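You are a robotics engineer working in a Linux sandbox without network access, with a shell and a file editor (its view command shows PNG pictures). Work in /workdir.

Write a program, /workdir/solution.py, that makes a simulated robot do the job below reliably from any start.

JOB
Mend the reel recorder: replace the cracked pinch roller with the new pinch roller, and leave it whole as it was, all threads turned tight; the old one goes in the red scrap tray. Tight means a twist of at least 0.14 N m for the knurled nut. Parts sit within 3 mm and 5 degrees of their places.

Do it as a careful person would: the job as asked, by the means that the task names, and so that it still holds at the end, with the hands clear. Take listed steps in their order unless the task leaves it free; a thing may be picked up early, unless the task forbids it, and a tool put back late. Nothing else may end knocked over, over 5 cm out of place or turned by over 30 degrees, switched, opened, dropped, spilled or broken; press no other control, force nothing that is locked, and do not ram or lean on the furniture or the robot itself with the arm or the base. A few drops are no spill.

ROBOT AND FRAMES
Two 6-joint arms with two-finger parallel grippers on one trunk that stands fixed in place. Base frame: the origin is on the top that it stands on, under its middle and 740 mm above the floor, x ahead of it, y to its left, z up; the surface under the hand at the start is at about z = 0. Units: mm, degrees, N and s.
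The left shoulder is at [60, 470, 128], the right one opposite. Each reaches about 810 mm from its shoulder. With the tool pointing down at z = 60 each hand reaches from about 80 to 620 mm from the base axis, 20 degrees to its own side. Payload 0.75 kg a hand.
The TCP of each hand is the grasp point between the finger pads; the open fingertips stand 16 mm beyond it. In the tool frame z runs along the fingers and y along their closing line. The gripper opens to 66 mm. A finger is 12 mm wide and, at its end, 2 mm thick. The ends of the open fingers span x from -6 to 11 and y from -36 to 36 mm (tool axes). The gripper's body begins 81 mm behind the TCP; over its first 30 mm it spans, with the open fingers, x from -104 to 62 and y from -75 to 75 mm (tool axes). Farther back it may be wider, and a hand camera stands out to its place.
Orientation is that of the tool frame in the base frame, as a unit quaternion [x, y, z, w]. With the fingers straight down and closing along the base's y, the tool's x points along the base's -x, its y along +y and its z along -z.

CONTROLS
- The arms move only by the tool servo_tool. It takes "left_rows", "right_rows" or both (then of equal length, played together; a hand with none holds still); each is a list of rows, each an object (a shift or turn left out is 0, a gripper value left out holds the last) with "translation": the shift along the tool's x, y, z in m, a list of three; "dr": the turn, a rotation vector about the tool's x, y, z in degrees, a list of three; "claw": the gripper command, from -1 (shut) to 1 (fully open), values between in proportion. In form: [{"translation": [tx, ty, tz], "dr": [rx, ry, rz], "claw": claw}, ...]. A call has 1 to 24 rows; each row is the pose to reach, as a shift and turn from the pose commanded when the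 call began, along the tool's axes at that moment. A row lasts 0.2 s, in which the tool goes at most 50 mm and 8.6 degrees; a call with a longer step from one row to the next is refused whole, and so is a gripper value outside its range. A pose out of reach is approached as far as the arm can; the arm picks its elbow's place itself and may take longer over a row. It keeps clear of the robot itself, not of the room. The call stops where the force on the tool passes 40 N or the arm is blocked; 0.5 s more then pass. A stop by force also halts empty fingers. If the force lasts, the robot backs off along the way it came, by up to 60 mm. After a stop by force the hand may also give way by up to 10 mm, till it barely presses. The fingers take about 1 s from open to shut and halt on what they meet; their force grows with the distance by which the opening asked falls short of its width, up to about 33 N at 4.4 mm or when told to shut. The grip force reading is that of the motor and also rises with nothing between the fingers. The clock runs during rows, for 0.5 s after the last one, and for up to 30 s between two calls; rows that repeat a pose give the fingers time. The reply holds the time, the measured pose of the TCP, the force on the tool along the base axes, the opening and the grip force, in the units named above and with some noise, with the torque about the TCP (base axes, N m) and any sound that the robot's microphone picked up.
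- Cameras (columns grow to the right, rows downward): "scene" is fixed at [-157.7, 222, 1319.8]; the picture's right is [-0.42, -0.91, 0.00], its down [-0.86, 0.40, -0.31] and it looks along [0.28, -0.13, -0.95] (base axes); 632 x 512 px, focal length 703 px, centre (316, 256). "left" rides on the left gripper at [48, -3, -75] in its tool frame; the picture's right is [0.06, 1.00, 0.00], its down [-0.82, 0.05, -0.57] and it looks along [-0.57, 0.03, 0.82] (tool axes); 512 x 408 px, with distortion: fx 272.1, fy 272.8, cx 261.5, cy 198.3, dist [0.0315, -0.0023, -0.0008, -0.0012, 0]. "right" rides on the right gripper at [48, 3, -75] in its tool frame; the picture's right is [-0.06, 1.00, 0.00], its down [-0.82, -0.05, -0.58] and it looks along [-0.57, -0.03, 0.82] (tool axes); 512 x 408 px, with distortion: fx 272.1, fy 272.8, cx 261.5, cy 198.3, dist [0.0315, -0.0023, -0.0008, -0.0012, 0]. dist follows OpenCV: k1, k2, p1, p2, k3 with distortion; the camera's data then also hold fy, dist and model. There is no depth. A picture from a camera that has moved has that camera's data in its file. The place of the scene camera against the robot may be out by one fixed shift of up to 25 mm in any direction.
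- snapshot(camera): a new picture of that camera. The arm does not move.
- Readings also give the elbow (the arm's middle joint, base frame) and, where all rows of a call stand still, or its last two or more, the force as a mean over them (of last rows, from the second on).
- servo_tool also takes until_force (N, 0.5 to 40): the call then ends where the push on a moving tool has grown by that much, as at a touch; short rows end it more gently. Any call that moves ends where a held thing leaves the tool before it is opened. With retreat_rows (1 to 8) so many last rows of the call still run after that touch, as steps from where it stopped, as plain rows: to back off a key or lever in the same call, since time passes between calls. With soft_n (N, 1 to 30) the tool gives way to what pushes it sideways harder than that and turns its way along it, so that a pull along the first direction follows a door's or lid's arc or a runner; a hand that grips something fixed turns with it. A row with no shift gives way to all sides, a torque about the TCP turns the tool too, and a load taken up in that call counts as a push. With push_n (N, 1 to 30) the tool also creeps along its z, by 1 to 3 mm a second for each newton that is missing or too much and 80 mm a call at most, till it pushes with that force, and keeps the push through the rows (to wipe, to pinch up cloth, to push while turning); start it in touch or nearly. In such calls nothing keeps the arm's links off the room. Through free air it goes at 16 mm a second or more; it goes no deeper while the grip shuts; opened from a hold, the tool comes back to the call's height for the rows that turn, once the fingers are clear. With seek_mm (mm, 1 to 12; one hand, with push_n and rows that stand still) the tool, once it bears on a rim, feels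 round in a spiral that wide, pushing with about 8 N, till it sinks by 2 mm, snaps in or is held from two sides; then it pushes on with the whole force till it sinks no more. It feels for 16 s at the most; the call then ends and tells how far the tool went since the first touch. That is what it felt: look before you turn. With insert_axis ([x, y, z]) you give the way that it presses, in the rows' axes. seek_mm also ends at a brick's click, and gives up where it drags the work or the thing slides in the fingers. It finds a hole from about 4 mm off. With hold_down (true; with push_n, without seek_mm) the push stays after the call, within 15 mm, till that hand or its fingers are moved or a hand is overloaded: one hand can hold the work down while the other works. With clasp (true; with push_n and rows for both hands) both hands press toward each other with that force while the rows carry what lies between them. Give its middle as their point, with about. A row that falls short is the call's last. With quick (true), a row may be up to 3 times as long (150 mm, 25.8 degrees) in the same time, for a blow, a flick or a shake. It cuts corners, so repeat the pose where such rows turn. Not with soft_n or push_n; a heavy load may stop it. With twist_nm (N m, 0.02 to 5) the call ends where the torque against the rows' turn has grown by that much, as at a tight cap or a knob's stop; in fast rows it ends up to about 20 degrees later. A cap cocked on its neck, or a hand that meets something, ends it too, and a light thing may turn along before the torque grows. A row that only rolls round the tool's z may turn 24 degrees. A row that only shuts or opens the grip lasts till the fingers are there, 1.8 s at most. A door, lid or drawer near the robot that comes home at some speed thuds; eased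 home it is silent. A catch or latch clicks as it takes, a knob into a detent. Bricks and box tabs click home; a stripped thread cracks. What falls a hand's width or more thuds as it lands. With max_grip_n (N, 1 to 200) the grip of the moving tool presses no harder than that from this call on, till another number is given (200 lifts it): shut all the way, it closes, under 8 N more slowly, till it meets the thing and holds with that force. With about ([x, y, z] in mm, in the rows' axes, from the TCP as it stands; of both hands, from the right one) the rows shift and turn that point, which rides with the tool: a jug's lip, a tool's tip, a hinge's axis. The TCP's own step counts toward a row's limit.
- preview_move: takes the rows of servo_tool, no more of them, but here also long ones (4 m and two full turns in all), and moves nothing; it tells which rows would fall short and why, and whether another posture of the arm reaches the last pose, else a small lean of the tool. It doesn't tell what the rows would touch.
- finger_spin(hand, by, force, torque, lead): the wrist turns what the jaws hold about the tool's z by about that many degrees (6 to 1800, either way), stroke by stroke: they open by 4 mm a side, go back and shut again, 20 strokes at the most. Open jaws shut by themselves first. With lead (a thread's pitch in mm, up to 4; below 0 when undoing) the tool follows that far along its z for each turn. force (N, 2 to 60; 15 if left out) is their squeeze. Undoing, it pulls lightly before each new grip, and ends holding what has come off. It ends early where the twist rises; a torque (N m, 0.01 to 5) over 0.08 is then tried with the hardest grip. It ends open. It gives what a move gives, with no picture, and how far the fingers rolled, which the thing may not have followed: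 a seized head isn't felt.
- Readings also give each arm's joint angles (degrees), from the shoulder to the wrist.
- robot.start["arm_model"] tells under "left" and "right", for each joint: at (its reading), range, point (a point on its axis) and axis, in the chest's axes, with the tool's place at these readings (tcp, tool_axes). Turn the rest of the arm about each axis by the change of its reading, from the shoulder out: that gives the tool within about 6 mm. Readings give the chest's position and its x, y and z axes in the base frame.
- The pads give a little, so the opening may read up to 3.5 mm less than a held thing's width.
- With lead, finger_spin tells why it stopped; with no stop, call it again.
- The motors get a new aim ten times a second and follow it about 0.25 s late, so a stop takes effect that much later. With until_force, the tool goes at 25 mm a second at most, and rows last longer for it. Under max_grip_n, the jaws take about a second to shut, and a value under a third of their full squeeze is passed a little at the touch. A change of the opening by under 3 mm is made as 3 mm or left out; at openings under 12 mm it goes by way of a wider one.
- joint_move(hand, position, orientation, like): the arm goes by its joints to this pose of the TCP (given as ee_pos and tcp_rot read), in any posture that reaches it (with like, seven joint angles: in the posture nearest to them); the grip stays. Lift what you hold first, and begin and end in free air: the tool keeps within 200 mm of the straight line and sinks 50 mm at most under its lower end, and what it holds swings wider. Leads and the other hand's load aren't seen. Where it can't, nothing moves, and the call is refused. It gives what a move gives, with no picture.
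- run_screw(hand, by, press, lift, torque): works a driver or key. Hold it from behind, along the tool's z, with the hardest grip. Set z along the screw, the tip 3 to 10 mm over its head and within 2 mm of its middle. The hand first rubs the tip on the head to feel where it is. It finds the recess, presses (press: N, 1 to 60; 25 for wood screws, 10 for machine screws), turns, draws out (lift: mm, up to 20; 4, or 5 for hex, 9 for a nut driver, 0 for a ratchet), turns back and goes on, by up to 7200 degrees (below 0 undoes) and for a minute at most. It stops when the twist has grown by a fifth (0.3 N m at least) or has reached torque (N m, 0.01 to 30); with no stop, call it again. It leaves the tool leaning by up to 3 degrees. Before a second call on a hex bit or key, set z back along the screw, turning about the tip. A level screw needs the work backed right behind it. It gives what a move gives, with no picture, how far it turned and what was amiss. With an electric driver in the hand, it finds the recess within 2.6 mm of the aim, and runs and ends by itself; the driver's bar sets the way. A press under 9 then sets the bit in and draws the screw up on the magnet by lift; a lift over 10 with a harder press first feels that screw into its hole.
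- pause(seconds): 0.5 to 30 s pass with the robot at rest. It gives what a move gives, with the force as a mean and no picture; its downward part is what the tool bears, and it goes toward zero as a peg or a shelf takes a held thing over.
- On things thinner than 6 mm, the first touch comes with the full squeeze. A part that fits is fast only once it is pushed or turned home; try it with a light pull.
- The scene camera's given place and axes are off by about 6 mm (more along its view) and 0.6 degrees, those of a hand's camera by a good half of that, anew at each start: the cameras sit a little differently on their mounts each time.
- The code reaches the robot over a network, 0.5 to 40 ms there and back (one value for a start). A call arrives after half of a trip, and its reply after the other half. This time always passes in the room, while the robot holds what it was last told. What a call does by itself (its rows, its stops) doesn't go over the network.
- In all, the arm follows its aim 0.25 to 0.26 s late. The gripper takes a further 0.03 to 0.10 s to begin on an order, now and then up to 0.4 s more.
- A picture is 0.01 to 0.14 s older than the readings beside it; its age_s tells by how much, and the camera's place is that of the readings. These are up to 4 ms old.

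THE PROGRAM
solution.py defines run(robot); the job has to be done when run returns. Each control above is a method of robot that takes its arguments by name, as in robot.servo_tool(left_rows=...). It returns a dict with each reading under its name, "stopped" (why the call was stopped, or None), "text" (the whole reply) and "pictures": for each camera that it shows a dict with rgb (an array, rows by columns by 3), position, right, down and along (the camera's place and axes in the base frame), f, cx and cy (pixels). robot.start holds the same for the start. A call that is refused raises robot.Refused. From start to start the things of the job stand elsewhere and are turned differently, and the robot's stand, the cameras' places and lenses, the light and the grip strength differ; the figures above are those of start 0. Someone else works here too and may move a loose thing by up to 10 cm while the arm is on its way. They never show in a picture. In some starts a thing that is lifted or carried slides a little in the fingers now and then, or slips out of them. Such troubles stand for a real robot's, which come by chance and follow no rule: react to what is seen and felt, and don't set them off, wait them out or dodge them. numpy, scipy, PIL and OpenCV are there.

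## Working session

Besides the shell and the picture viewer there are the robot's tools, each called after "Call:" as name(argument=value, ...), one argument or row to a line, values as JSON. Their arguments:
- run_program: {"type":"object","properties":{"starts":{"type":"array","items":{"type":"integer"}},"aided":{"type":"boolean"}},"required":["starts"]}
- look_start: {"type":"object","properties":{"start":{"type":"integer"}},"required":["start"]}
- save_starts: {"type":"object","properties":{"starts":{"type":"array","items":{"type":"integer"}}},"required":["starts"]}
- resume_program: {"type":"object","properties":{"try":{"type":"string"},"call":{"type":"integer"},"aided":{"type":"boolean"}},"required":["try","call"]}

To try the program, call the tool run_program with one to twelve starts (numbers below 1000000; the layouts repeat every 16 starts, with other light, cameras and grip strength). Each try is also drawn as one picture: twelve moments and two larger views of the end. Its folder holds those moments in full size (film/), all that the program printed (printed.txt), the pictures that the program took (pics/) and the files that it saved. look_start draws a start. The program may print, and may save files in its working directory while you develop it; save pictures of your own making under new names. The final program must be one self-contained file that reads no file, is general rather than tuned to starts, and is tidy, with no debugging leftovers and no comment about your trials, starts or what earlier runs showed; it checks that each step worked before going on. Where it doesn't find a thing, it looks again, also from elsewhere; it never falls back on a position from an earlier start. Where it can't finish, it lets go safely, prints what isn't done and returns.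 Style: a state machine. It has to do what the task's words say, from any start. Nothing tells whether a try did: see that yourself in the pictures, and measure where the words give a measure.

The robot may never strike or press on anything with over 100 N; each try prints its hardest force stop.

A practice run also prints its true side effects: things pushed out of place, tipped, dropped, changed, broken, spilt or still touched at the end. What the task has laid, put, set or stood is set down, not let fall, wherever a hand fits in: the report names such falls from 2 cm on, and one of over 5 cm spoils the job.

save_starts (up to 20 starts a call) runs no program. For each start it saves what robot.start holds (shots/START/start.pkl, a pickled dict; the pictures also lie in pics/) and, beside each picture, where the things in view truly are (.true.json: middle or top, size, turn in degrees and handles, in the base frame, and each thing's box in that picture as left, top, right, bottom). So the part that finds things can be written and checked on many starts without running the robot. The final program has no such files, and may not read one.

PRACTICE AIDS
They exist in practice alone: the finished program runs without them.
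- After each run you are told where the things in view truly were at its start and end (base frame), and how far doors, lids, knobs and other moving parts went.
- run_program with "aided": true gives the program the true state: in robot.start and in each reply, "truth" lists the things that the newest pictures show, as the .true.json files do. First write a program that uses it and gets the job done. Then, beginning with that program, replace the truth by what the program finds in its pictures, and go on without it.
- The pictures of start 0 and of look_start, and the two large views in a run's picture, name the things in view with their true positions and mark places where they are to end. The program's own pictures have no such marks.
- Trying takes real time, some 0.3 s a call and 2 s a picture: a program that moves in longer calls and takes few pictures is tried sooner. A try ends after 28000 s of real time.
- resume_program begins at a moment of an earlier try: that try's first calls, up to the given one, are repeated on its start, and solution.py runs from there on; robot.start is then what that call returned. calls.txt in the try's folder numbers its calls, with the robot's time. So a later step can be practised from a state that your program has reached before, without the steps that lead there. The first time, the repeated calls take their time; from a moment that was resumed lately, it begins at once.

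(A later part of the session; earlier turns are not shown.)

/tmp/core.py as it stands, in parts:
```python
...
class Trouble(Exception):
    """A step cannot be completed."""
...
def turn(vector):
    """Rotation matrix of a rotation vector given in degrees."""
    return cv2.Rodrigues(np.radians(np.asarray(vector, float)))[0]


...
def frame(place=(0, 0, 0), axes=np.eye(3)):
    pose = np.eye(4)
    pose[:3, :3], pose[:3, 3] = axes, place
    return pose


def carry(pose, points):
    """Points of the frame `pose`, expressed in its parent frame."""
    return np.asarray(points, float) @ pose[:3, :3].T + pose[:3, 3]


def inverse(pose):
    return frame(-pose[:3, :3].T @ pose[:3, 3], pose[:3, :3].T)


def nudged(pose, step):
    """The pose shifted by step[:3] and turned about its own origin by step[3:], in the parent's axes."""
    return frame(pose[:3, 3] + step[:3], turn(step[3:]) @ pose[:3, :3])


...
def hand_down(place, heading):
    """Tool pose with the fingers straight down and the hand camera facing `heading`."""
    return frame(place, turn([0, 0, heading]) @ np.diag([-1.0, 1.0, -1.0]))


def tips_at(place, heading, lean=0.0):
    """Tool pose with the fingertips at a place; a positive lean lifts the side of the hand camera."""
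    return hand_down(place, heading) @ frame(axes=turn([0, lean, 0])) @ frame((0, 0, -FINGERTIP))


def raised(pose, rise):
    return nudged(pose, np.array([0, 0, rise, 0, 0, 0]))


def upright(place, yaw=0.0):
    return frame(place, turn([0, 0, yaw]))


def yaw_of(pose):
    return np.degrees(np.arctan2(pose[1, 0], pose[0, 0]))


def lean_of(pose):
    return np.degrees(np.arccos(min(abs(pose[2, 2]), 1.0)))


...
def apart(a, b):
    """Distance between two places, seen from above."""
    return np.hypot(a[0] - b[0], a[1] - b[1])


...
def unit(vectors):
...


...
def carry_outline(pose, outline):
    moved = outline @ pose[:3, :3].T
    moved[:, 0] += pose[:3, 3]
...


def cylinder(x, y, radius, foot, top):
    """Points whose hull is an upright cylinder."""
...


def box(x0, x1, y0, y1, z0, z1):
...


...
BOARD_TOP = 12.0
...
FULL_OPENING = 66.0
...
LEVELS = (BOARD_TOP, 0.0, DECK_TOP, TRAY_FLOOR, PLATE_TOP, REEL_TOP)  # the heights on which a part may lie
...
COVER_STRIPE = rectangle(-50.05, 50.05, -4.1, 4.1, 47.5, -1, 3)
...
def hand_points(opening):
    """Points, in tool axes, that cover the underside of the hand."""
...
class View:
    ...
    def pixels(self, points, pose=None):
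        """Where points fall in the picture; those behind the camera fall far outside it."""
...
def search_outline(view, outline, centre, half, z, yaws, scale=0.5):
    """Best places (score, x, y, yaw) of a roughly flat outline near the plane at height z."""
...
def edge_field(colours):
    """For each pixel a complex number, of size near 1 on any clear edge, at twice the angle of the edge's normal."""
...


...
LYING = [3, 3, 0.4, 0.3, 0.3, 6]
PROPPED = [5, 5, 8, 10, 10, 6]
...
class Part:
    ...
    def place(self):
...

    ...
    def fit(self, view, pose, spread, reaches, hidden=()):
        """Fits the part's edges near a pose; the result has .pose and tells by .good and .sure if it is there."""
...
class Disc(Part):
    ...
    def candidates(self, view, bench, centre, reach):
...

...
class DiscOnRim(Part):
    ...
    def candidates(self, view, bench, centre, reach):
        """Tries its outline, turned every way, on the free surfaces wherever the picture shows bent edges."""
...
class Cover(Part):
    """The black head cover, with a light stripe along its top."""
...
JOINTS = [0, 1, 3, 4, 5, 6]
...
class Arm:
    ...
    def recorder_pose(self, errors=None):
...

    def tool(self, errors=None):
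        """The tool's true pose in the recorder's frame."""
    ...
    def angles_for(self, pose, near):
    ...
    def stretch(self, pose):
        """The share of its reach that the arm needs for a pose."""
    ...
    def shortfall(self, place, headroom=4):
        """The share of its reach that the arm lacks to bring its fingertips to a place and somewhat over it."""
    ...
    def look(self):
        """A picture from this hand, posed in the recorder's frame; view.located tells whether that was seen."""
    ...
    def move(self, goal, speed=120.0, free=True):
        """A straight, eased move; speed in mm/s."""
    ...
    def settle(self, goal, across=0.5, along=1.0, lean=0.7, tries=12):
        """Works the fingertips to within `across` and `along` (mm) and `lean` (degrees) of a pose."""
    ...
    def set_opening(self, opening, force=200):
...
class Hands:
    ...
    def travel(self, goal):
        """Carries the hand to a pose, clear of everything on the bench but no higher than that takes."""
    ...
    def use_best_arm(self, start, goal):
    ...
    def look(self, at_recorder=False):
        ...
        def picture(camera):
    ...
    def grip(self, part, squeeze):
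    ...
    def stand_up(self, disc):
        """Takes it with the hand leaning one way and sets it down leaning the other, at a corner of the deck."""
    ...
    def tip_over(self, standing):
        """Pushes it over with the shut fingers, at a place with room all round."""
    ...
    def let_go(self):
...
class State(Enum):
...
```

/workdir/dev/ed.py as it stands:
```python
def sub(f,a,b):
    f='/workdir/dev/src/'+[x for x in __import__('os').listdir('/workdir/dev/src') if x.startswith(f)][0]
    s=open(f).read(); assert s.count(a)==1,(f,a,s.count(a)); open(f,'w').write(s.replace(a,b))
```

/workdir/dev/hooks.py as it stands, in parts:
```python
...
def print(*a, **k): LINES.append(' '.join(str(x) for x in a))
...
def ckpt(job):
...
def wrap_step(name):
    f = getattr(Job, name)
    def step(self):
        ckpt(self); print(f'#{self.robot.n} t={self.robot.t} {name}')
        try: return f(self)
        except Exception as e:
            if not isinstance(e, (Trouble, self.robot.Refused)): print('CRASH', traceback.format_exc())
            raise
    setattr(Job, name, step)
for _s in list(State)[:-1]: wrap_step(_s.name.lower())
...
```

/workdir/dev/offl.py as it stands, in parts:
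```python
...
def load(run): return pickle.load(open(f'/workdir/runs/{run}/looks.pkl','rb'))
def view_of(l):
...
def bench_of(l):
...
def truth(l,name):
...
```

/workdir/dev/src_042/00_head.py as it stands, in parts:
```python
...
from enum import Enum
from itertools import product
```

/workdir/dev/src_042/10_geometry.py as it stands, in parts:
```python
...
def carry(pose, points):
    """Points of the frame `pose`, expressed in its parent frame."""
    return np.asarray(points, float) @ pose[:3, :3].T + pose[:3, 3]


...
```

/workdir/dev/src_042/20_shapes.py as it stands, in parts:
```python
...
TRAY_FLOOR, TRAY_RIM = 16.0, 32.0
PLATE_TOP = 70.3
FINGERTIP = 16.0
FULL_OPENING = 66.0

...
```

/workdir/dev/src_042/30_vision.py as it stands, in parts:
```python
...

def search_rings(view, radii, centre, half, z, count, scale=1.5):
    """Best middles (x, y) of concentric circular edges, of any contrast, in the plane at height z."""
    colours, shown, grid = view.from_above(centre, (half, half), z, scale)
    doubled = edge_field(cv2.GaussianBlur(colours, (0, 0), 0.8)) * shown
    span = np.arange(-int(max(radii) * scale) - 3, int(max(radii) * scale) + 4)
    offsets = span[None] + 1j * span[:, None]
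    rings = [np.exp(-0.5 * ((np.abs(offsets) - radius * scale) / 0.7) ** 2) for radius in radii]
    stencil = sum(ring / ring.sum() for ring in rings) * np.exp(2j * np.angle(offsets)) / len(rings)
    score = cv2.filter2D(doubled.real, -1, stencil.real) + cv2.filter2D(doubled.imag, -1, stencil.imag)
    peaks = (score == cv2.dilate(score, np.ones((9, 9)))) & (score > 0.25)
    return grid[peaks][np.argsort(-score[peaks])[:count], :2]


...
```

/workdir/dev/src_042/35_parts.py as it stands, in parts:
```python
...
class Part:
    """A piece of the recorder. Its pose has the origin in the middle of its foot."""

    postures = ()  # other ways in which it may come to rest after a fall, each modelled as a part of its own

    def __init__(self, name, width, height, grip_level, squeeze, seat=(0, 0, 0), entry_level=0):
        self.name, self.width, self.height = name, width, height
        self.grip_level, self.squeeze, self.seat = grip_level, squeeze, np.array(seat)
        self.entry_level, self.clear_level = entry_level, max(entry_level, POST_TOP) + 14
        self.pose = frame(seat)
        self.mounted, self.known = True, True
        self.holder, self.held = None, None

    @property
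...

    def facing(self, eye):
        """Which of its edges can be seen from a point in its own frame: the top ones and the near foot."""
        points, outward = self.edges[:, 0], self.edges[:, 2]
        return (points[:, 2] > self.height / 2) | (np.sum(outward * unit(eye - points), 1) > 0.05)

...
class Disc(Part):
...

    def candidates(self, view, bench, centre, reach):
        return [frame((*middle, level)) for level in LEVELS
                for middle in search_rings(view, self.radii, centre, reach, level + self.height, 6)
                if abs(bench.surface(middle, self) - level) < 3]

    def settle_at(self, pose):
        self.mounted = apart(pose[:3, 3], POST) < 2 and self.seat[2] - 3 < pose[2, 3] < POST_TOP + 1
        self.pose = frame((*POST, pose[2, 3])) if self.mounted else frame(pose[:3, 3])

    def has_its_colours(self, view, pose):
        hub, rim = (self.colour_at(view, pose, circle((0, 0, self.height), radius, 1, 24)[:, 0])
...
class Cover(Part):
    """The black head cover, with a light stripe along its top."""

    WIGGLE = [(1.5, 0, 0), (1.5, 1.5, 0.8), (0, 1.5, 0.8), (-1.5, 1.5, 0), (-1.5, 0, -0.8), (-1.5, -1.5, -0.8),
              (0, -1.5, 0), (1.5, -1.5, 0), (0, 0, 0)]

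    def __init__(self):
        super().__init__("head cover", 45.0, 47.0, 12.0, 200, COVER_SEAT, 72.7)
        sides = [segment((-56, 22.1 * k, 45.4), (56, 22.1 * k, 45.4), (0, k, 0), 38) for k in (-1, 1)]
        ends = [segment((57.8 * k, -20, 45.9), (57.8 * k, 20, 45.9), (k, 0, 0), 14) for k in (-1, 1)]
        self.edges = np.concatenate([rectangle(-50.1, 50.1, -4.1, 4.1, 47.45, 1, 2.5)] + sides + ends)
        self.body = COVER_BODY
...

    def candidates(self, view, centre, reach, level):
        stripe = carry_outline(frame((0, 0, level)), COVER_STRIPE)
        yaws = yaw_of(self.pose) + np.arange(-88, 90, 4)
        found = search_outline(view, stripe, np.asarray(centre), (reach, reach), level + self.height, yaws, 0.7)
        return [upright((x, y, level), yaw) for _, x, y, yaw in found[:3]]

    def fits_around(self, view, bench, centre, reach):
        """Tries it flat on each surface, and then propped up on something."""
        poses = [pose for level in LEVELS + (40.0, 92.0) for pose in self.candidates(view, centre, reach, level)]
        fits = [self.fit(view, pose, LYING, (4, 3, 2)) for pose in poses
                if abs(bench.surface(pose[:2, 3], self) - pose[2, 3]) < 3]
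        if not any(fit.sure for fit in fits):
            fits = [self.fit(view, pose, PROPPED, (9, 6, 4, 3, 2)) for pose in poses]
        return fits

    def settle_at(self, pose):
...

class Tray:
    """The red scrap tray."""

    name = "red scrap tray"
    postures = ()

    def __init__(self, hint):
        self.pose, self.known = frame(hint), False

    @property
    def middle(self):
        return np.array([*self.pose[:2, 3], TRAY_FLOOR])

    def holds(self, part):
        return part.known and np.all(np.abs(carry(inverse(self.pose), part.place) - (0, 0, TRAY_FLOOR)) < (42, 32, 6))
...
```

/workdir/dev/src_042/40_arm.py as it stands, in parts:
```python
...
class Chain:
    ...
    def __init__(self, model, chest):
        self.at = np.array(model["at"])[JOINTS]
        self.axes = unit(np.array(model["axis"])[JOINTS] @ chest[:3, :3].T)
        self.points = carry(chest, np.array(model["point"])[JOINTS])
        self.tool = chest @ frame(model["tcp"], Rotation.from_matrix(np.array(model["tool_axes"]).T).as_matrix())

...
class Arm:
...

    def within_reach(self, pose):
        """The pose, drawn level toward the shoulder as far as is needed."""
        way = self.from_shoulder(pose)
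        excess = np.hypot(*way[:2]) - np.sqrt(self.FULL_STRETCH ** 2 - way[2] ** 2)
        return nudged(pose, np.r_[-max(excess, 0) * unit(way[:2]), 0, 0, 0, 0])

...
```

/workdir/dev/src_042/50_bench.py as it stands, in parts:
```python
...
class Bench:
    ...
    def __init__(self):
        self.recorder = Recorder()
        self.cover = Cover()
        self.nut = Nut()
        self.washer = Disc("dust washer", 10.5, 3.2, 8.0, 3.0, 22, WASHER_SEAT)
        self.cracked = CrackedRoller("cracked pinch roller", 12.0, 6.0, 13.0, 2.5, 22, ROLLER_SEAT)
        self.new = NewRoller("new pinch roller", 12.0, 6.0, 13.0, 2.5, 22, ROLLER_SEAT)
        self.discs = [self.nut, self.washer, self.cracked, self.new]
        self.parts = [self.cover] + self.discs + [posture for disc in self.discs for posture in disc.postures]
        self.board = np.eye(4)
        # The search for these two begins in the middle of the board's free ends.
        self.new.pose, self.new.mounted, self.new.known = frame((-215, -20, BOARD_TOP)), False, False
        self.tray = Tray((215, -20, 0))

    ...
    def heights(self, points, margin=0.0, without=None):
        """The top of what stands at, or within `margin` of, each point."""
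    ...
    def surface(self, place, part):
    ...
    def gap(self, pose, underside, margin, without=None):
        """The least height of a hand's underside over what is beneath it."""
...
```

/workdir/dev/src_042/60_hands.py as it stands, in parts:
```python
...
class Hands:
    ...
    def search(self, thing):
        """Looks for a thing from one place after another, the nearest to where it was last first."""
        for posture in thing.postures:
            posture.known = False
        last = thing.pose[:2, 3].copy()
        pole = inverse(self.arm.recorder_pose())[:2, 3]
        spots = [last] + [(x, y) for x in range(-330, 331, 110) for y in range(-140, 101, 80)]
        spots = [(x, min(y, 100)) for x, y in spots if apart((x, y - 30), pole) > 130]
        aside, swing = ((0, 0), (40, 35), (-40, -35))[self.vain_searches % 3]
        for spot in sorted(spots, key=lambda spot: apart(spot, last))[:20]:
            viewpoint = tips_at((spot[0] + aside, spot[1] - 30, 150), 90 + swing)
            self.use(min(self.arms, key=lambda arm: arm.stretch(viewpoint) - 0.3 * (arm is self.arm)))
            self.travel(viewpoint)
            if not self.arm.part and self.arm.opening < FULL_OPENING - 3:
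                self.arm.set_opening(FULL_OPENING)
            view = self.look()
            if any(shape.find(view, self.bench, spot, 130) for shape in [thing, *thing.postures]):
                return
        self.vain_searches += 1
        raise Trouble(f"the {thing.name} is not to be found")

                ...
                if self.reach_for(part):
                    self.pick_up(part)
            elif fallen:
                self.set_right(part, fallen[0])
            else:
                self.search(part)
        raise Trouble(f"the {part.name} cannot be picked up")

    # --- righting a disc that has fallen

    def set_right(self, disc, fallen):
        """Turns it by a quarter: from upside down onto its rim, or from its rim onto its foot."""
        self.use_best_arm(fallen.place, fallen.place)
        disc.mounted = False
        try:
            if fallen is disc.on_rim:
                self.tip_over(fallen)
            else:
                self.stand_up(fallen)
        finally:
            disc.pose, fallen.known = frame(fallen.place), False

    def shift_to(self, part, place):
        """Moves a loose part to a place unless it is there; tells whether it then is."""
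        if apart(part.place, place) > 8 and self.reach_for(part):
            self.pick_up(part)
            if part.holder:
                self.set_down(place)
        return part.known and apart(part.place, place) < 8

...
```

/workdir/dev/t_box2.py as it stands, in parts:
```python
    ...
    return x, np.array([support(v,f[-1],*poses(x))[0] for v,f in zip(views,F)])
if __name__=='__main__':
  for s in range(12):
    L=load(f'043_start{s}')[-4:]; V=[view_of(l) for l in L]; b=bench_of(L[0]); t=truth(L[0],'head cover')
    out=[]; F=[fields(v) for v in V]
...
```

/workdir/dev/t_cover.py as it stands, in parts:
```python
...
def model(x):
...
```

```bash
cd /workdir/dev; python - <<'E'
from ed import sub
sub('00','from itertools import product','from itertools import combinations, product')
sub('35','''    def facing(self, eye):
        """Which of its edges can be seen''','''    def forget(self):
        self.known = False

    def facing(self, eye):
        """Which of its edges can be seen''')
sub('35','''    postures = ()  # other ways in which it may come to rest after a fall, each modelled as a part of its own
''','''    postures = ()  # other ways in which it may come to rest after a fall, each modelled as a part of its own
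    search_level = 150  # how high the fingertips stay while it is looked for
''')
sub('35','''    WIGGLE = [(1.5, 0, 0), (1.5, 1.5, 0.8)''','''    search_level = 185
    WIGGLE = [(1.5, 0, 0), (1.5, 1.5, 0.8)''')
sub('35','''    name = "red scrap tray"
    postures = ()
''','''    name = "red scrap tray"
    postures = ()
    search_level = 150
''')
sub('35','''    def candidates(self, view, centre, reach, level):
        stripe = carry_outline(frame((0, 0, level)), COVER_STRIPE)
        yaws = yaw_of(self.pose) + np.arange(-88, 90, 4)
        found = search_outline(view, stripe, np.asarray(centre), (reach, reach), level + self.height, yaws, 0.7)
        return [upright((x, y, level), yaw) for _, x, y, yaw in found[:3]]

    def fits_around(self, view, bench, centre, reach):
        """Tries it flat on each surface, and then propped up on something."""
        poses = [pose for level in LEVELS + (40.0, 92.0) for pose in self.candidates(view, centre, reach, level)]
        fits = [self.fit(view, pose, LYING, (4, 3, 2)) for pose in poses
                if abs(bench.surface(pose[:2, 3], self) - pose[2, 3]) < 3]
        if not any(fit.sure for fit in fits):
            fits = [self.fit(view, pose, PROPPED, (9, 6, 4, 3, 2)) for pose in poses]
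        return fits
''','''    def candidates(self, view, bench, centre, reach):
        """Poses in which it would stand flat on one of the surfaces, with nothing higher under it."""
        poses, yaws = [], yaw_of(self.pose) + np.arange(-88, 90, 4)
        for level in LEVELS:
            stripe = carry_outline(frame((0, 0, level)), COVER_STRIPE)
            found = search_outline(view, stripe, np.asarray(centre), (reach, reach), level + self.height, yaws, 0.7)
            poses += [upright((x, y, level), yaw) for _, x, y, yaw in found[:3]]
        return [pose for pose in poses
                if abs(bench.heights(carry(pose, 0.9 * self.foot), 0, self).max() - pose[2, 3]) < 3]
''')
sub('35','''class Tray:
''','''class FallenCover(Cover):
    """The cover tilted, on a side or upside down: a dark box, found by its edges in several pictures at once."""

    MIDDLE, HALF = frame((0, 0, 23.3)), np.array([57.8, 22.3, 22.3])
    CORNERS = box(-1, 1, -1, 1, -1, 1) * HALF
    LONG_EDGES = np.linspace(CORNERS[:4], CORNERS[4:], 7).reshape(-1, 3)
    # The edges of the box and of its stripe, each with its two ends and a point on its darker side.
    LINES = np.array([(a, b, np.zeros(3)) for a, b in combinations(CORNERS, 2) if np.sum(a != b) == 1]
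                     + [((-50, y, 24), (50, y, 24), (0, 3 * y, 24)) for y in (-4.1, 4.1)])
    # The faces beside each line, and how far out from them the camera must be to see it.
    FACES = np.sign(LINES[:, 0] + LINES[:, 1]) * (np.abs(LINES[:, 0] + LINES[:, 1]) >= 2 * HALF)
    SEEN_FROM = HALF + np.r_[np.zeros(12), 35, 35][:, None]
    TIPPING = 60  # a roll after which it falls onto its next face

    def __init__(self):
        super().__init__()
        self.mounted = False
        self.forget()

    def forget(self):
        self.known, self.views = False, []

    @staticmethod
    def poses(trials):
        """Poses of its middle from rows of x, y, z, roll, pitch and yaw."""
        poses = np.tile(np.eye(4), (trials.size // 6, 1, 1))
        poses[:, :3, 3], angles = np.hsplit(trials.reshape(-1, 6), 2)
        poses[:, :3, :3] = Rotation.from_euler("xyz", angles, degrees=True).as_matrix()
        return poses

    def headroom(self, poses, bench):
        """How far each pose floats over what is under it."""
        points = carry(poses, self.LONG_EDGES)
        return np.min(points[..., 2] - bench.heights(points, 0, bench.cover), 1)

    def support(self, poses, view, signs):
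        """How well a picture bears out each pose: a dark inside, and edges where its edges would be seen."""
        start, end, darker = (view.pixels(carry(poses, self.LINES[:, k])) @ [1, 1j] for k in range(3))
        eyes = (view.pose[:3, 3] - poses[:, None, :3, 3]) @ poses[:, :3, :3]
        faces = np.sum(self.FACES * eyes > self.SEEN_FROM, -1)
        across = 1j * np.exp(1j * np.angle(end - start))
        across = across.conj() * np.sign(((start - darker) * across.conj()).real)
        slope, doubled, shown, _ = np.moveaxis(sampled(signs, np.linspace(start, end, 15)[1:-1]).mean(0), -1, 0)
        agreement = (faces == 1) * slope * across + (faces > 0) * (doubled * across ** 2 - 0.25 * shown)
        darkness = sampled(signs, view.pixels(carry(poses, 0.8 * self.LONG_EDGES)) @ [1, 1j])[..., 3].mean(1)
        return (agreement @ np.linalg.norm(self.LINES[:, 1] - self.LINES[:, 0], axis=1) / 400 + 0.3 * darkness).real

    def find(self, view, bench, centre, reach):
        """Improves many guessed poses on ever sharper pictures, the five that were aimed nearest to `centre`."""
        self.views.insert(0, (view, centre))
        views = [view for view, _ in sorted(self.views, key=lambda pair: apart(pair[1], centre))[:5]]
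        if len(views) < 3:
            return False

        def merit(trials):
            poses = self.poses(trials)
            implausible = np.maximum(np.abs(self.headroom(poses, bench) - 8) - 14, 0) / 5 - 0.02 * poses[:, 2, 2]
            merits = sum(self.support(poses, *pair) for pair in zip(views, signs)) - implausible
            return merits.reshape(trials.shape[:-1])

        rng = np.random.default_rng(len(self.views))
        trials = rng.uniform(-1, 1, (12000, 6)) * (reach, reach, 0, 180, 60, 90) + (*centre, 0, 0, 0, 0)
        trials[:, 2] = -5 - self.headroom(self.poses(trials), bench)
        for blur, step, keep in ((8, 8, 120), (6, 5, 40), (4, 4, 16), (2.5, 3, 8), (1.5, 1.5, 3), (1, 0.7, 1)):
            signs = [signs_of_dark_things(view, blur) for view in views]
            trials = trials[np.argsort(-merit(trials))[:keep]]
            for _ in range(8):
                size = (keep, 8 + 600 // keep, 6)
                changes = rng.normal(0, step, size) * (rng.random(size) < 0.5)
                changes[:, :4] = np.outer((0, 90, 180, 270), (0, 0, 0, 1, 0, 0))
                trials = trials + changes[np.arange(keep), merit(trials[:, None] + changes).argmax(1)]
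        best = self.poses(trials)
        self.score = sum(sorted(self.support(best, *pair)[0] for pair in zip(views, signs))[-3:])
        self.known = self.score > 3.3
        if self.known:
            same_way_round = best[0, :3, 0] @ bench.cover.pose[:3, 0] > 0
            self.pose = best[0] @ upright((0, 0, 0), 0 if same_way_round else 180) @ inverse(self.MIDDLE)
        return self.known

    def rolled(self, roll):
        """Its pose, counted as if the face that is `roll` degrees round from its top were the top."""
        return self.pose @ self.MIDDLE @ frame(axes=turn([-roll, 0, 0])) @ inverse(self.MIDDLE)

    def grasps(self):
        """Tool poses that take it across, leaning half as much as it does if they can, each with its face's roll."""
        found = []
        for roll, heading, share, along in product((0, 90, -90, 180), (0, 180), (0.5, 0.75, 1, 0.25), (0, 20, -20)):
            middle = self.rolled(roll) @ self.MIDDLE
            tilt = np.degrees(np.arccos(np.clip(middle[2, 2], -1, 1)))
            if tilt < 100 and share * tilt < 50 and abs(middle[2, 1]) < 0.75:
                straighten = share * tilt * unit(np.cross(middle[:3, 2], (0, 0, 1)))
                pose = nudged(middle @ hand_down((along, 0, 0), heading), np.r_[0, 0, 0, straighten])
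                pose = pose @ frame((0, 0, 2 - self.HALF[2] / np.cos(np.radians(share * tilt))))
                found.append((tilt * (1 + abs(share - 0.5)) + abs(along) / 2 + abs(roll) / 20, pose, roll))
        return [(pose, roll) for _, pose, roll in sorted(found, key=lambda way: way[0])]


class Tray:
''')
sub('10','''    return np.asarray(points, float) @ pose[:3, :3].T + pose[:3, 3]
''','''    shift = pose[:3, 3] if pose.ndim == 2 else pose[:, None, :3, 3]
    return np.asarray(points, float) @ np.swapaxes(pose[..., :3, :3], -1, -2) + shift
''')
sub('10','"""Points of the frame `pose`, expressed in its parent frame."""','"""Points of the frame `pose`, or of each of a stack of such, expressed in the parent frame."""')
sub('30','''def search_rings(''','''def signs_of_dark_things(view, blur):
    """Blurred maps of the slope of brightness, of edge_field, of what is not hidden, and of how black it is."""
    shown = cv2.erode((~view.blind).astype(np.uint8), np.ones((3, 3), np.uint8))
    bright = view.rgb.max(2)
    pallor = (bright + 1.5 * np.ptp(view.rgb, axis=2)) / np.median(bright[shown > 0])
    down, right = np.gradient(np.log(bright + 15))
    maps = [np.sqrt(blur) * (right + 1j * down) / (np.hypot(right, down) + 0.04), np.sqrt(blur) * edge_field(view.rgb),
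            shown, np.clip((0.75 - pallor) / 0.3, -1, 1)]
    maps = (np.stack(maps, -1) * shown[..., None]).astype(np.complex64)
    return cv2.GaussianBlur(maps.view(np.float32), (0, 0), blur).view(np.complex64)


def sampled(maps, pixels):
    """The values of maps at pixels given as complex numbers; zero outside the picture."""
    row, column = (np.clip(np.rint(along) + 1, 0, size + 1).astype(int)
                   for along, size in zip((pixels.imag, pixels.real), maps.shape))
    return np.pad(maps, ((1, 1), (1, 1), (0, 0)))[row, column]


def search_rings(''')
sub('40','''        self.at = np.array(model["at"])[JOINTS]
''','''        self.at, self.ranges = np.array(model["at"])[JOINTS], np.array(model["range"])[JOINTS]
''')
sub('40','''    def within_reach(self, pose):''','''    def can_take(self, pose):
        """Whether the joints reach a leaning pose with room to spare and with the wrist well bent."""
        try:
            angles = self.angles_for(pose, self.angles)
        except Trouble:
            return False
        spare = np.min((angles[:, None] - self.chain.ranges) * (1, -1))
        return self.stretch(pose) < 1 and spare > 6 and angles[4] > 25

    def within_reach(self, pose):''')
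sub('50','''        self.cover = Cover()
''','''        self.cover = Cover()
        self.cover.postures = [FallenCover()]
''')
open('/workdir/dev/src/50_bench.py','a').write('''
    def has_room(self, arm, pose, opening, dip=0):
        """Whether an arm can bring its hand, however much it leans, to a pose without touching anything."""
        wrist = carry(pose, np.concatenate([cylinder(0, 0, 60, -z, -z - 60) for z in (110, 200)]))
        pole = inverse(arm.recorder_pose())[:2, 3]
        return (self.gap(pose, hand_points(opening), 2, self.cover) > -dip
                and np.all(wrist[:, 2] > self.heights(wrist, 10) + 10)
                and np.all((wrist[:, 1] < LEAFLET_FOOT) & (np.abs(wrist[:, 0]) < 470))
                and np.linalg.norm(wrist[:, :2] - pole, axis=1).min() > 70
                and arm.can_take(pose))

    def way_to_right(self, arm, fallen):
        """A grasp of the fallen cover, its roll, and a tool pose that stands it on the board upright or tipping."""
        spots = sorted(product(range(-270, 271, 20), range(-80, 121, 20)), key=lambda spot: apart(spot, fallen.place))
        for grasp, roll in fallen.grasps():
            if not self.has_room(arm, grasp, FULL_OPENING):
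                continue
            tipped = frame(axes=turn([-np.clip(roll, -fallen.TIPPING, fallen.TIPPING), 0, 0])) @ inverse(fallen.MIDDLE)
            rise = BOARD_TOP - carry(tipped @ fallen.MIDDLE, fallen.CORNERS)[:, 2].min()
            for spot, yaw in product(spots, sorted(arm.sign * np.arange(-135, 91, 15), key=abs)):
                stand = upright((*spot, rise), yaw)
                goal = stand @ tipped @ inverse(fallen.rolled(roll)) @ grasp
                if (np.all(self.heights(carry(stand, fallen.room * (1.05, 2.2, 0)), 6, self.cover) == BOARD_TOP)
                        and self.has_room(arm, goal, fallen.width + 10, 6) and arm.can_take(raised(goal, 60))):
                    return grasp, roll, goal
        raise Trouble(f"the {fallen.name} cannot be stood upright")
''')
sub('20','''PLATE_TOP = 70.3
''','''PLATE_TOP = 70.3
LEAFLET_FOOT = 175.0
''')
sub('60','''        for posture in thing.postures:
            posture.known = False
''','''        for posture in thing.postures:
            posture.forget()
''')
sub('60','spot[1] - 30, 150), 90 + swing)','spot[1] - 30, thing.search_level), 90 + swing)')
sub('60','''    # --- righting a disc that has fallen

    def set_right(self, disc, fallen):
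        """Turns it by a quarter: from upside down onto its rim, or from its rim onto its foot."""
        self.use_best_arm(fallen.place, fallen.place)
        disc.mounted = False
        try:
            if fallen is disc.on_rim:
                self.tip_over(fallen)
            else:
                self.stand_up(fallen)
        finally:
            disc.pose, fallen.known = frame(fallen.place), False
''','''    # --- righting a part that has fallen

    def set_right(self, part, fallen):
        """Turns it by a quarter at the most: from upside down onto a side, or from there onto its foot."""
        self.use_best_arm(fallen.place, fallen.place)
        part.mounted = False
        try:
            if part is self.bench.cover:
                self.roll_over(fallen)
            elif fallen is part.on_rim:
                self.tip_over(fallen)
            else:
                self.stand_up(fallen)
        finally:
            part.pose = upright(fallen.place, yaw_of(fallen.pose))
            fallen.forget()

    def roll_over(self, fallen):
        """Takes the cover as it lies and stands it on the board, upright or so far over that it tips onto a face."""
        arm, back = self.arm, frame((0, 0, -45))
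        arm.set_opening(FULL_OPENING)
        self.travel(self.bench.way_to_right(arm, fallen)[0] @ back)
        if not fallen.find(self.look(), self.bench, fallen.place[:2], 60):
            return
        grasp, roll, goal = self.bench.way_to_right(arm, fallen)
        self.travel(grasp @ back)
        arm.settle(grasp @ back, 2.0, 3.0, 2.0)
        arm.move(grasp, 30, free=False)
        arm.settle(grasp, 1.5, 2.0, 2.0, tries=4)
        fallen.pose = fallen.rolled(roll)
        self.grip(fallen, fallen.squeeze)
        arm.move(raised(arm.tool(), 30), 40, free=False)
        self.travel(raised(goal, 25))
        self.look()
        arm.settle(raised(goal, 8), 3.0, 2.0, 1.5)
        arm.move(goal, 15, free=False)
        self.let_go()
        arm.move(arm.tool() @ back, 25, free=False)
        arm.move(raised(arm.tool(), 40), 50)
''')
E
cat > t_box3.py <<'E'
from offl import *
import time
for s in range(12):
    L=load(f'043_start{s}')[-4:]; V=[view_of(l) for l in L]; b=bench_of(L[0]); t=truth(L[0],'head cover'); f=b.cover.postures[0]
    out=[]
    for v in V:
        t0=time.time(); ok=f.find(v,b,b.cover.pose[:2,3],130)
        if len(f.views)>2: out.append(f'{ok} {f.score:.1f} err {np.round((f.pose@f.MIDDLE)[:3,3]-t[0])} ang {np.round(Rotation.from_matrix(f.pose[:3,:3]).as_euler("xyz",degrees=True))}')
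    print(s,*out,'true',t[1:],'%.1fs'%(time.time()-t0))
E
python t_box3.py
```

```text
0 True 5.2 err [-1.  1. -1.] ang [19.  4.  1.] True 5.5 err [-1.  1. -1.] ang [21.  3.  1.] true (17, 1.0) 5.2s
1 True 3.9 err [-0. -0. -1.] ang [-92.  -1. -13.] True 4.1 err [-0. -0. -1.] ang [-91.  -1. -13.] true (90, -13.0) 5.2s
2 True 4.8 err [-3. -4.  4.] ang [ 8.  9. -3.] True 4.8 err [-3. -4.  3.] ang [ 8.  9. -3.] true (17, -6.0) 5.3s
3 True 4.3 err [ 0. -0. -2.] ang [-91.  -1.   3.] True 4.3 err [ 0. -0. -1.] ang [-91.   0.   3.] true (90, 3.0) 5.4s
4 True 5.4 err [-1.  1. -2.] ang [14.  7. -7.] True 5.9 err [-0.  3. -1.] ang [20.  6. -6.] true (16, -7.0) 5.5s
5 True 3.4 err [ 2. -0. -2.] ang [ 6.  4. -4.] True 3.9 err [ 3.  0. -4.] ang [92. -3. -7.] true (180, 174.0) 5.4s
6 True 4.4 err [-0. -1. -2.] ang [-89.   0.  -7.] True 4.4 err [-0. -0. -3.] ang [-90.  -0.  -7.] true (90, -6.0) 5.4s
7 True 5.6 err [ 0.  1. -1.] ang [20.  0. -3.] True 5.8 err [-0.  1. -1.] ang [19.  0. -3.] true (20, -3.0) 5.5s
8 True 5.1 err [-0. -1. -2.] ang [ 15.  -2. -19.] True 5.1 err [-0. -1. -2.] ang [ 15.  -0. -19.] true (17, -19.0) 5.7s
9 True 4.1 err [ 1. -0. -1.] ang [-92.   0.  -5.] True 4.1 err [ 0. -1. -1.] ang [-91.  -1.  -6.] true (90, -5.0) 5.8s
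10 True 5.4 err [ 1.  2. -2.] ang [19.  3. -9.] True 6.2 err [ 1.  2. -2.] ang [19.  3. -9.] true (16, -8.0) 5.8s
11 True 6.2 err [-0.  1. -1.] ang [-15.  37. -26.] True 6.6 err [-1.  2. -1.] ang [-16.  37. -26.] true (40, -26.0) 5.8s
```

```bash
cd /workdir/dev; python - <<'E'
from ed import sub
sub('20','LEAFLET_FOOT = 175.0','LEAFLET_FOOT = 160.0')
sub('35','''    SEEN_FROM = HALF + np.r_[np.zeros(12), 35, 35][:, None]
''','''    SEEN_FROM = HALF + np.repeat((0, 35), (12, 2))[:, None]
    FAINTEST = np.repeat((0.25, 0.6), (12, 2))  # a line that shows less than this speaks against a pose
''')
sub('35','(doubled * across ** 2 - 0.25 * shown)','(doubled * across ** 2 - self.FAINTEST * shown)')
E
cat > t_box4.py <<'E'
from offl import *
import glob
for d in sorted(glob.glob('/workdir/runs/032_start*'))+sorted(glob.glob('/workdir/runs/030_start*'))[:4]:
    run=d.split('/')[-1]; L=load(run); out=[]
    L=[l for l in L if not l['covered'] and l['parts']['head cover']['known'] and l['tool'][2,3]>140 and all(p['held'] is None for p in l['parts'].values())]
    if len(L)<3: continue
    cov=L[0]['parts']['head cover']['pose'][:2,3]
    for c in ((0,-40),(-np.sign(cov[0])*150,0),(-np.sign(cov[0])*60,-120),(0,120)):
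        near=sorted(L,key=lambda l:apart(l['tool'][:2,3]+(0,30),c))[:5]
        b=bench_of(near[0]); f=b.cover.postures[0]
        f.views=[(view_of(l),c) for l in near[1:]]
        f.find(view_of(near[0]),b,c,130); out.append(f'{f.score:.1f}'+(f' at {f.place} cover {cov}' if f.known else ''))
    print(run,len(L),*out,flush=True)
E
python t_box4.py > /tmp/o1 2>&1 & python t_box3.py | cut -c1-150; wait; cat /tmp/o1
```

```text
0 True 4.8 err [-1.  1. -1.] ang [19.  8.  2.] True 5.0 err [-0.  1. -1.] ang [19.  3.  1.] true (17, 1.0) 10.3s
1 True 3.9 err [-0. -0. -1.] ang [-91.  -1. -13.] True 4.1 err [-0. -0. -1.] ang [-91.  -1. -13.] true (90, -13.0) 9.8s
2 True 4.3 err [-3. -4.  3.] ang [ 8.  9. -3.] True 4.4 err [-3. -4.  2.] ang [ 8.  8. -3.] true (17, -6.0) 9.1s
3 True 4.3 err [ 0. -0. -1.] ang [-91.  -1.   3.] True 4.3 err [ 0. -0. -1.] ang [-91.  -0.   3.] true (90, 3.0) 9.7s
4 True 5.0 err [-1.  0. -2.] ang [14.  7. -7.] True 4.9 err [-1.  0. -1.] ang [14.  7. -7.] true (16, -7.0) 10.2s
5 True 3.4 err [ 4.  1. -5.] ang [-84.  -0.  -5.] True 3.8 err [ 3.  1. -5.] ang [-85.  -1.  -5.] true (180, 174.0) 9.3s
6 True 4.4 err [-0. -0. -2.] ang [-90.  -0.  -7.] True 4.4 err [ 0. -1. -2.] ang [-89.  -1.  -7.] true (90, -6.0) 10.1s
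7 True 5.2 err [-0.  1. -1.] ang [20. -0. -3.] True 5.4 err [ 0.  1. -1.] ang [20.  0. -3.] true (20, -3.0) 10.3s
8 True 4.7 err [-1. -1. -2.] ang [ 14.  -1. -19.] True 4.7 err [-1. -1. -2.] ang [ 14.  -1. -19.] true (17, -19.0) 8.8s
9 True 4.1 err [ 0. -1. -1.] ang [-91.  -1.  -6.] True 4.1 err [ 0. -1. -1.] ang [-91.  -1.  -6.] true (90, -5.0) 9.6s
10 True 5.0 err [ 1.  2. -1.] ang [19.  3. -9.] True 5.8 err [ 1.  2. -1.] ang [19.  3. -9.] true (16, -8.0) 10.0s
11 True 5.7 err [-0.  1. -1.] ang [-15.  38. -26.] True 6.0 err [-1.  1. -1.] ang [-16.  37. -26.] true (40, -26.0) 8.2s
032_start0 24 1.5 1.7 2.4 2.7
032_start1 8 1.5 1.1 1.8 2.2
032_start2 98 2.3 2.2 2.7 4.2 at [ 33.34 223.87  31.13] cover [219.7  100.67]
032_start3 8 1.4 0.9 1.4 4.4 at [ 38.29 279.77  48.22] cover [219.56 102.39]
032_start4 8 1.5 2.6 1.7 2.9
032_start5 6 1.7 1.0 1.7 2.3
032_start6 5 0.9 0.6 0.9 1.1
030_start32 5 1.0 0.9 1.2 2.4
030_start33 5 1.4 1.1 1.3 2.2
030_start34 5 1.6 2.5 1.6 2.8
030_start35 5 1.0 1.0 1.8 3.7 at [ 87.86 275.63  28.34] cover [217.99 101.78]
```

```bash
cd /workdir/dev; python - <<'E'
from ed import sub
sub('35','''            implausible = np.maximum(np.abs(self.headroom(poses, bench) - 8) - 14, 0) / 5 - 0.02 * poses[:, 2, 2]
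            merits = sum(self.support(poses, *pair) for pair in zip(views, signs)) - implausible
''','''            astray = np.maximum(np.abs(self.headroom(poses, bench) - 8) - 14, poses[:, 1, 3] - LEAFLET_FOOT - 15)
            prior = 0.02 * poses[:, 2, 2] - np.maximum(astray, 0) / 5
            merits = prior + sum(self.support(poses, *pair) for pair in zip(views, signs))
''')
E
cat > t_box5.py <<'E'
from offl import *
import core, io, time
def job_of(run,n=None):
    class R: Refused=Exception
    class U(pickle.Unpickler):
        def persistent_load(s,k): return R if k=='robot' else State[k[6:]] if k.startswith('State.') else getattr(core,k)
    C=pickle.load(open(f'/workdir/runs/{run}/ckpt.pkl','rb')); job=U(io.BytesIO(C[n or max(C)])).load()
    job.bench.cover.postures=[FallenCover()]
    for a in job.hands.arms: a.chain.ranges=np.array([[-175,175],[-104,70],[2,178],[-175,175],[-105,126],[-175,175.]])
    return job
if __name__=='__main__':
  for s in range(12):
    job=job_of(f'043_start{s}'); b=job.bench; f=b.cover.postures[0]
    L=load(f'043_start{s}')[-4:]; c=b.cover.pose[:2,3]; f.views=[(view_of(l),c) for l in L[:3]]; f.find(view_of(L[3]),b,c,130)
    true=f.pose
    for extra in (0,180):
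      f.pose=true; f.pose=f.rolled(extra) if extra==0 or abs(true[2,2])<.5 else f.rolled(90)
      for arm in job.hands.arms:
        if arm.shortfall(f.place,25)>0: continue
        arm.angles=arm.angles_for(tips_at((150*arm.sign,-10,170),arm.headings.mean()),arm.angles)
        t0=time.time()
        try:
            g,roll,goal=b.way_to_right(arm,f)
            print(s,arm.side[0],'roll',roll,'grasp lean %.0f head %.0f'%(lean_of(g),arm.heading(g)),'goal',goal[:3,3].round(),'lean %.0f dir %.0f'%(lean_of(goal),np.degrees(np.arctan2(-goal[1,2],-goal[0,2]))),arm.angles_for(goal,arm.angles).round(),'%.1fs'%(time.time()-t0),flush=True)
        except Trouble as e: print(s,arm.side,extra,e,'%.1fs'%(time.time()-t0),flush=True)
E
timeout 560 python t_box5.py
```

```text
Traceback (most recent call last):
  File "/workdir/dev/t_box5.py", line 13, in <module>
    job=job_of(f'043_start{s}'); b=job.bench; f=b.cover.postures[0]
  File "/workdir/dev/t_box5.py", line 7, in job_of
    C=pickle.load(open(f'/workdir/runs/{run}/ckpt.pkl','rb')); job=U(io.BytesIO(C[n or max(C)])).load()
                                                                   ~~~~~~~~~~~~~~~~~~~~~~~~~~~~~~~~~~^^
AttributeError: 'Job' object has no attribute 'step'
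```

```bash
cd /workdir/dev; sed -i 's/^    setattr(Job, name, step)/    step.__name__ = name; setattr(Job, name, step)/' hooks.py; sed -i 's/^def job_of/Job.step=lambda s:None\ndef job_of/' t_box5.py; timeout 560 python t_box5.py
```

```text
0 r roll 0 grasp lean 10 head 181 goal [193.  81.  55.] lean 10 dir 9 [ 51.   1. 124.  10.  45.  54.] 0.5s
0 l roll 0 grasp lean 10 head 1 goal [-193.   19.   55.] lean 10 dir -171 [ 50.   1. 125.  11.  48.  38.] 1.1s
0 r roll -90 grasp lean 10 head 181 goal [214.  65.  56.] lean 51 dir -77 [ 85.   1. 143. -70.  51.  45.] 0.7s
0 l roll -90 grasp lean 10 head 1 goal [-211.    4.   56.] lean 51 dir -92 [ 81.  -1. 145. -74.  50.  45.] 1.2s
1 right 0 the head cover cannot be stood upright 18.3s
1 r roll 90 grasp lean 0 head 167 goal [208.  80.  53.] lean 60 dir -0 [  9.   6. 147.  80.  60. -56.] 0.6s
2 r roll 0 grasp lean 6 head 177 goal [189.  78.  55.] lean 6 dir -134 [  52.    7.  117.   -8.   59. -120.] 0.7s
2 r roll -90 grasp lean 0 head -4 goal [206.  77.  55.] lean 52 dir -11 [ 23.  -2. 150.  93.  43. -49.] 5.3s
3 r roll -90 grasp lean 0 head 3 goal [208.  80.  52.] lean 60 dir 0 [ 18.  23. 118.  72.  63. -43.] 0.8s
3 l roll -90 grasp lean 0 head 3 goal [-215.    3.   52.] lean 60 dir -105 [ 90.   9. 143. -77.  65.  53.] 1.1s
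3 r roll 90 grasp lean 0 head 183 goal [208.  80.  53.] lean 60 dir -0 [ 18.  22. 118.  72.  62. -42.] 2.1s
4 r roll 0 grasp lean 7 head -7 goal [192.  81.  55.] lean 7 dir 27 [  39.   13.  109.    6.   59. -150.] 0.5s
4 r roll -90 grasp lean 7 head -7 goal [206.  79.  55.] lean 53 dir -4 [ 17.  10. 133.  76.  52. -47.] 0.6s
5 r roll -90 grasp lean 3 head -5 goal [207.  80.  53.] lean 57 dir 0 [ 13.  16. 127.  69.  64. -46.] 0.3s
5 r roll 90 grasp lean 3 head 175 goal [208.  80.  52.] lean 63 dir -0 [ 11.  19. 128.  74.  68. -52.] 1.5s
6 right 0 the head cover cannot be stood upright 5.9s
6 r roll 90 grasp lean 1 head 173 goal [208.  60.  52.] lean 60 dir -1 [ 13.  -1. 160.  97.  55. -65.] 0.7s
7 r roll 0 grasp lean 10 head -3 goal [194.  80.  55.] lean 10 dir 0 [  43.   19.   98.   17.   59. -147.] 0.6s
7 l roll 0 grasp lean 10 head -3 goal [-194.   20.   55.] lean 10 dir -180 [ 53.  -8. 136.   6.  45.  58.] 1.1s
7 r roll -90 grasp lean 10 head -3 goal [206.  80.  56.] lean 50 dir -0 [ 25.  18. 116.  74.  55. -27.] 0.6s
7 l roll -90 grasp lean 10 head -3 goal [-210.    4.   56.] lean 50 dir -90 [ 92.   2. 142. -56.  66.  50.] 1.2s
8 r roll 0 grasp lean 3 head 161 goal [194.  80.  55.] lean 10 dir -3 [ 40.  17. 102.  10.  55.  18.] 0.6s
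8 l roll 0 grasp lean 3 head 161 goal [-194.   20.   55.] lean 10 dir 177 [  59.   -2.  129.    4.   43. -111.] 1.1s
8 r roll -90 grasp lean 7 head 161 goal [250.  44.  55.] lean 53 dir -89 [  57.    2.  145. -108.   33.   47.] 5.5s
8 l roll -90 grasp lean 3 head 161 goal [-206.   40.   56.] lean 50 dir -179 [ 41.  -9. 155. 107.  27. -45.] 1.1s
9 right 0 the head cover cannot be stood upright 12.0s
9 l roll -90 grasp lean 1 head -6 goal [-214.    3.   52.] lean 60 dir -104 [ 95.   2. 154. -92.  56.  58.] 1.2s
9 r roll 90 grasp lean 1 head 174 goal [207.  80.  53.] lean 60 dir -1 [ 29.   3. 151. 105.  46. -59.] 0.6s
9 l roll 90 grasp lean 1 head -6 goal [-207.   20.   53.] lean 60 dir 179 [ 26.   2. 153.  91.  53. -64.] 1.1s
10 r roll 0 grasp lean 10 head 171 goal [193.  81.  55.] lean 10 dir 9 [ 42.  10. 112.   9.  51.  38.] 0.6s
10 r roll -90 grasp lean 10 head 171 goal [214.  65.  56.] lean 50 dir -77 [ 66.   2. 142. -91.  38.  41.] 0.7s
11 r roll 0 grasp lean 20 head -21 goal [192.  73.  55.] lean 20 dir -71 [ 45.   3. 125. -15.  36.  67.] 0.1s
11 right 180 the head cover cannot be stood upright 31.9s
```

```bash
cd /workdir/dev; python - <<'E'
from ed import sub
sub('40','''        try:
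            angles = self.angles_for(pose, self.angles)
        except Trouble:''','''        roll = np.eye(6)[5] * (self.heading(pose) - self.heading(self.tool()))
        try:
            angles = self.angles_for(pose, self.angles + roll)
        except Trouble:''')
E
sed -i 's/arm.angles_for(goal,arm.angles).round()/arm.angles_for(goal,arm.angles+np.eye(6)[5]*(arm.heading(goal)-arm.heading(arm.tool()))).round()/; s/for s in range(12)/for s in (1,2,5,6,8,9,11)/' t_box5.py; timeout 560 python t_box5.py
```

```text
1 r roll -90 grasp lean 0 head 167 goal [208.  80.  53.] lean 60 dir 0 [  9.   7. 146.  80.  61. 124.] 0.7s
1 r roll 90 grasp lean 0 head 167 goal [208.  80.  53.] lean 60 dir -0 [  9.   6. 147.  80.  60. -56.] 0.6s
2 r roll 0 grasp lean 6 head 177 goal [208.  61.  55.] lean 6 dir 136 [ 48.   5. 119.  -1.  63. -37.] 0.7s
2 r roll -90 grasp lean 6 head 177 goal [207.  78.  54.] lean 56 dir -5 [ 19.   3. 148.  90.  51. 128.] 0.7s
5 r roll -90 grasp lean 3 head 175 goal [207.  80.  53.] lean 57 dir 0 [ 13.  16. 127.  69.  64. 134.] 0.2s
5 r roll 90 grasp lean 3 head 175 goal [208.  80.  52.] lean 63 dir -0 [ 11.  19. 128.  74.  68. -52.] 0.2s
6 right 0 the head cover cannot be stood upright 6.2s
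6 r roll 90 grasp lean 1 head 173 goal [208.  60.  52.] lean 60 dir -1 [ 13.  -1. 160.  97.  55. -65.] 0.7s
8 r roll 0 grasp lean 3 head 161 goal [194.  80.  55.] lean 10 dir -3 [ 40.  17. 102.  10.  55.  18.] 0.7s
8 l roll 0 grasp lean 3 head 161 goal [-194.   20.   55.] lean 10 dir 177 [  59.   -2.  129.    4.   43. -111.] 1.2s
8 r roll -90 grasp lean 3 head 161 goal [206.  80.  56.] lean 50 dir 1 [ 22.  19. 114.  61.  58. 146.] 0.7s
8 l roll -90 grasp lean 3 head 161 goal [-206.   40.   56.] lean 50 dir -179 [ 41.  -9. 155. 107.  27. -45.] 1.2s
9 r roll -90 grasp lean 1 head 174 goal [208.  80.  52.] lean 60 dir 1 [ 28.   4. 151. 104.  48. 120.] 0.7s
9 l roll -90 grasp lean 1 head -6 goal [-214.    3.   52.] lean 60 dir -104 [ 95.   2. 154. -92.  56.  58.] 1.2s
9 r roll 90 grasp lean 1 head 174 goal [207.  80.  53.] lean 60 dir -1 [ 29.   3. 151. 105.  46. -59.] 0.6s
9 l roll 90 grasp lean 1 head -6 goal [-207.   20.   53.] lean 60 dir 179 [ 26.   2. 153.  91.  53. -64.] 1.1s
11 r roll 0 grasp lean 20 head 159 goal [203.  58.  55.] lean 20 dir -161 [ 49.  15. 107. -13.  71. -25.] 0.2s
11 right 180 the head cover cannot be stood upright 16.4s
```

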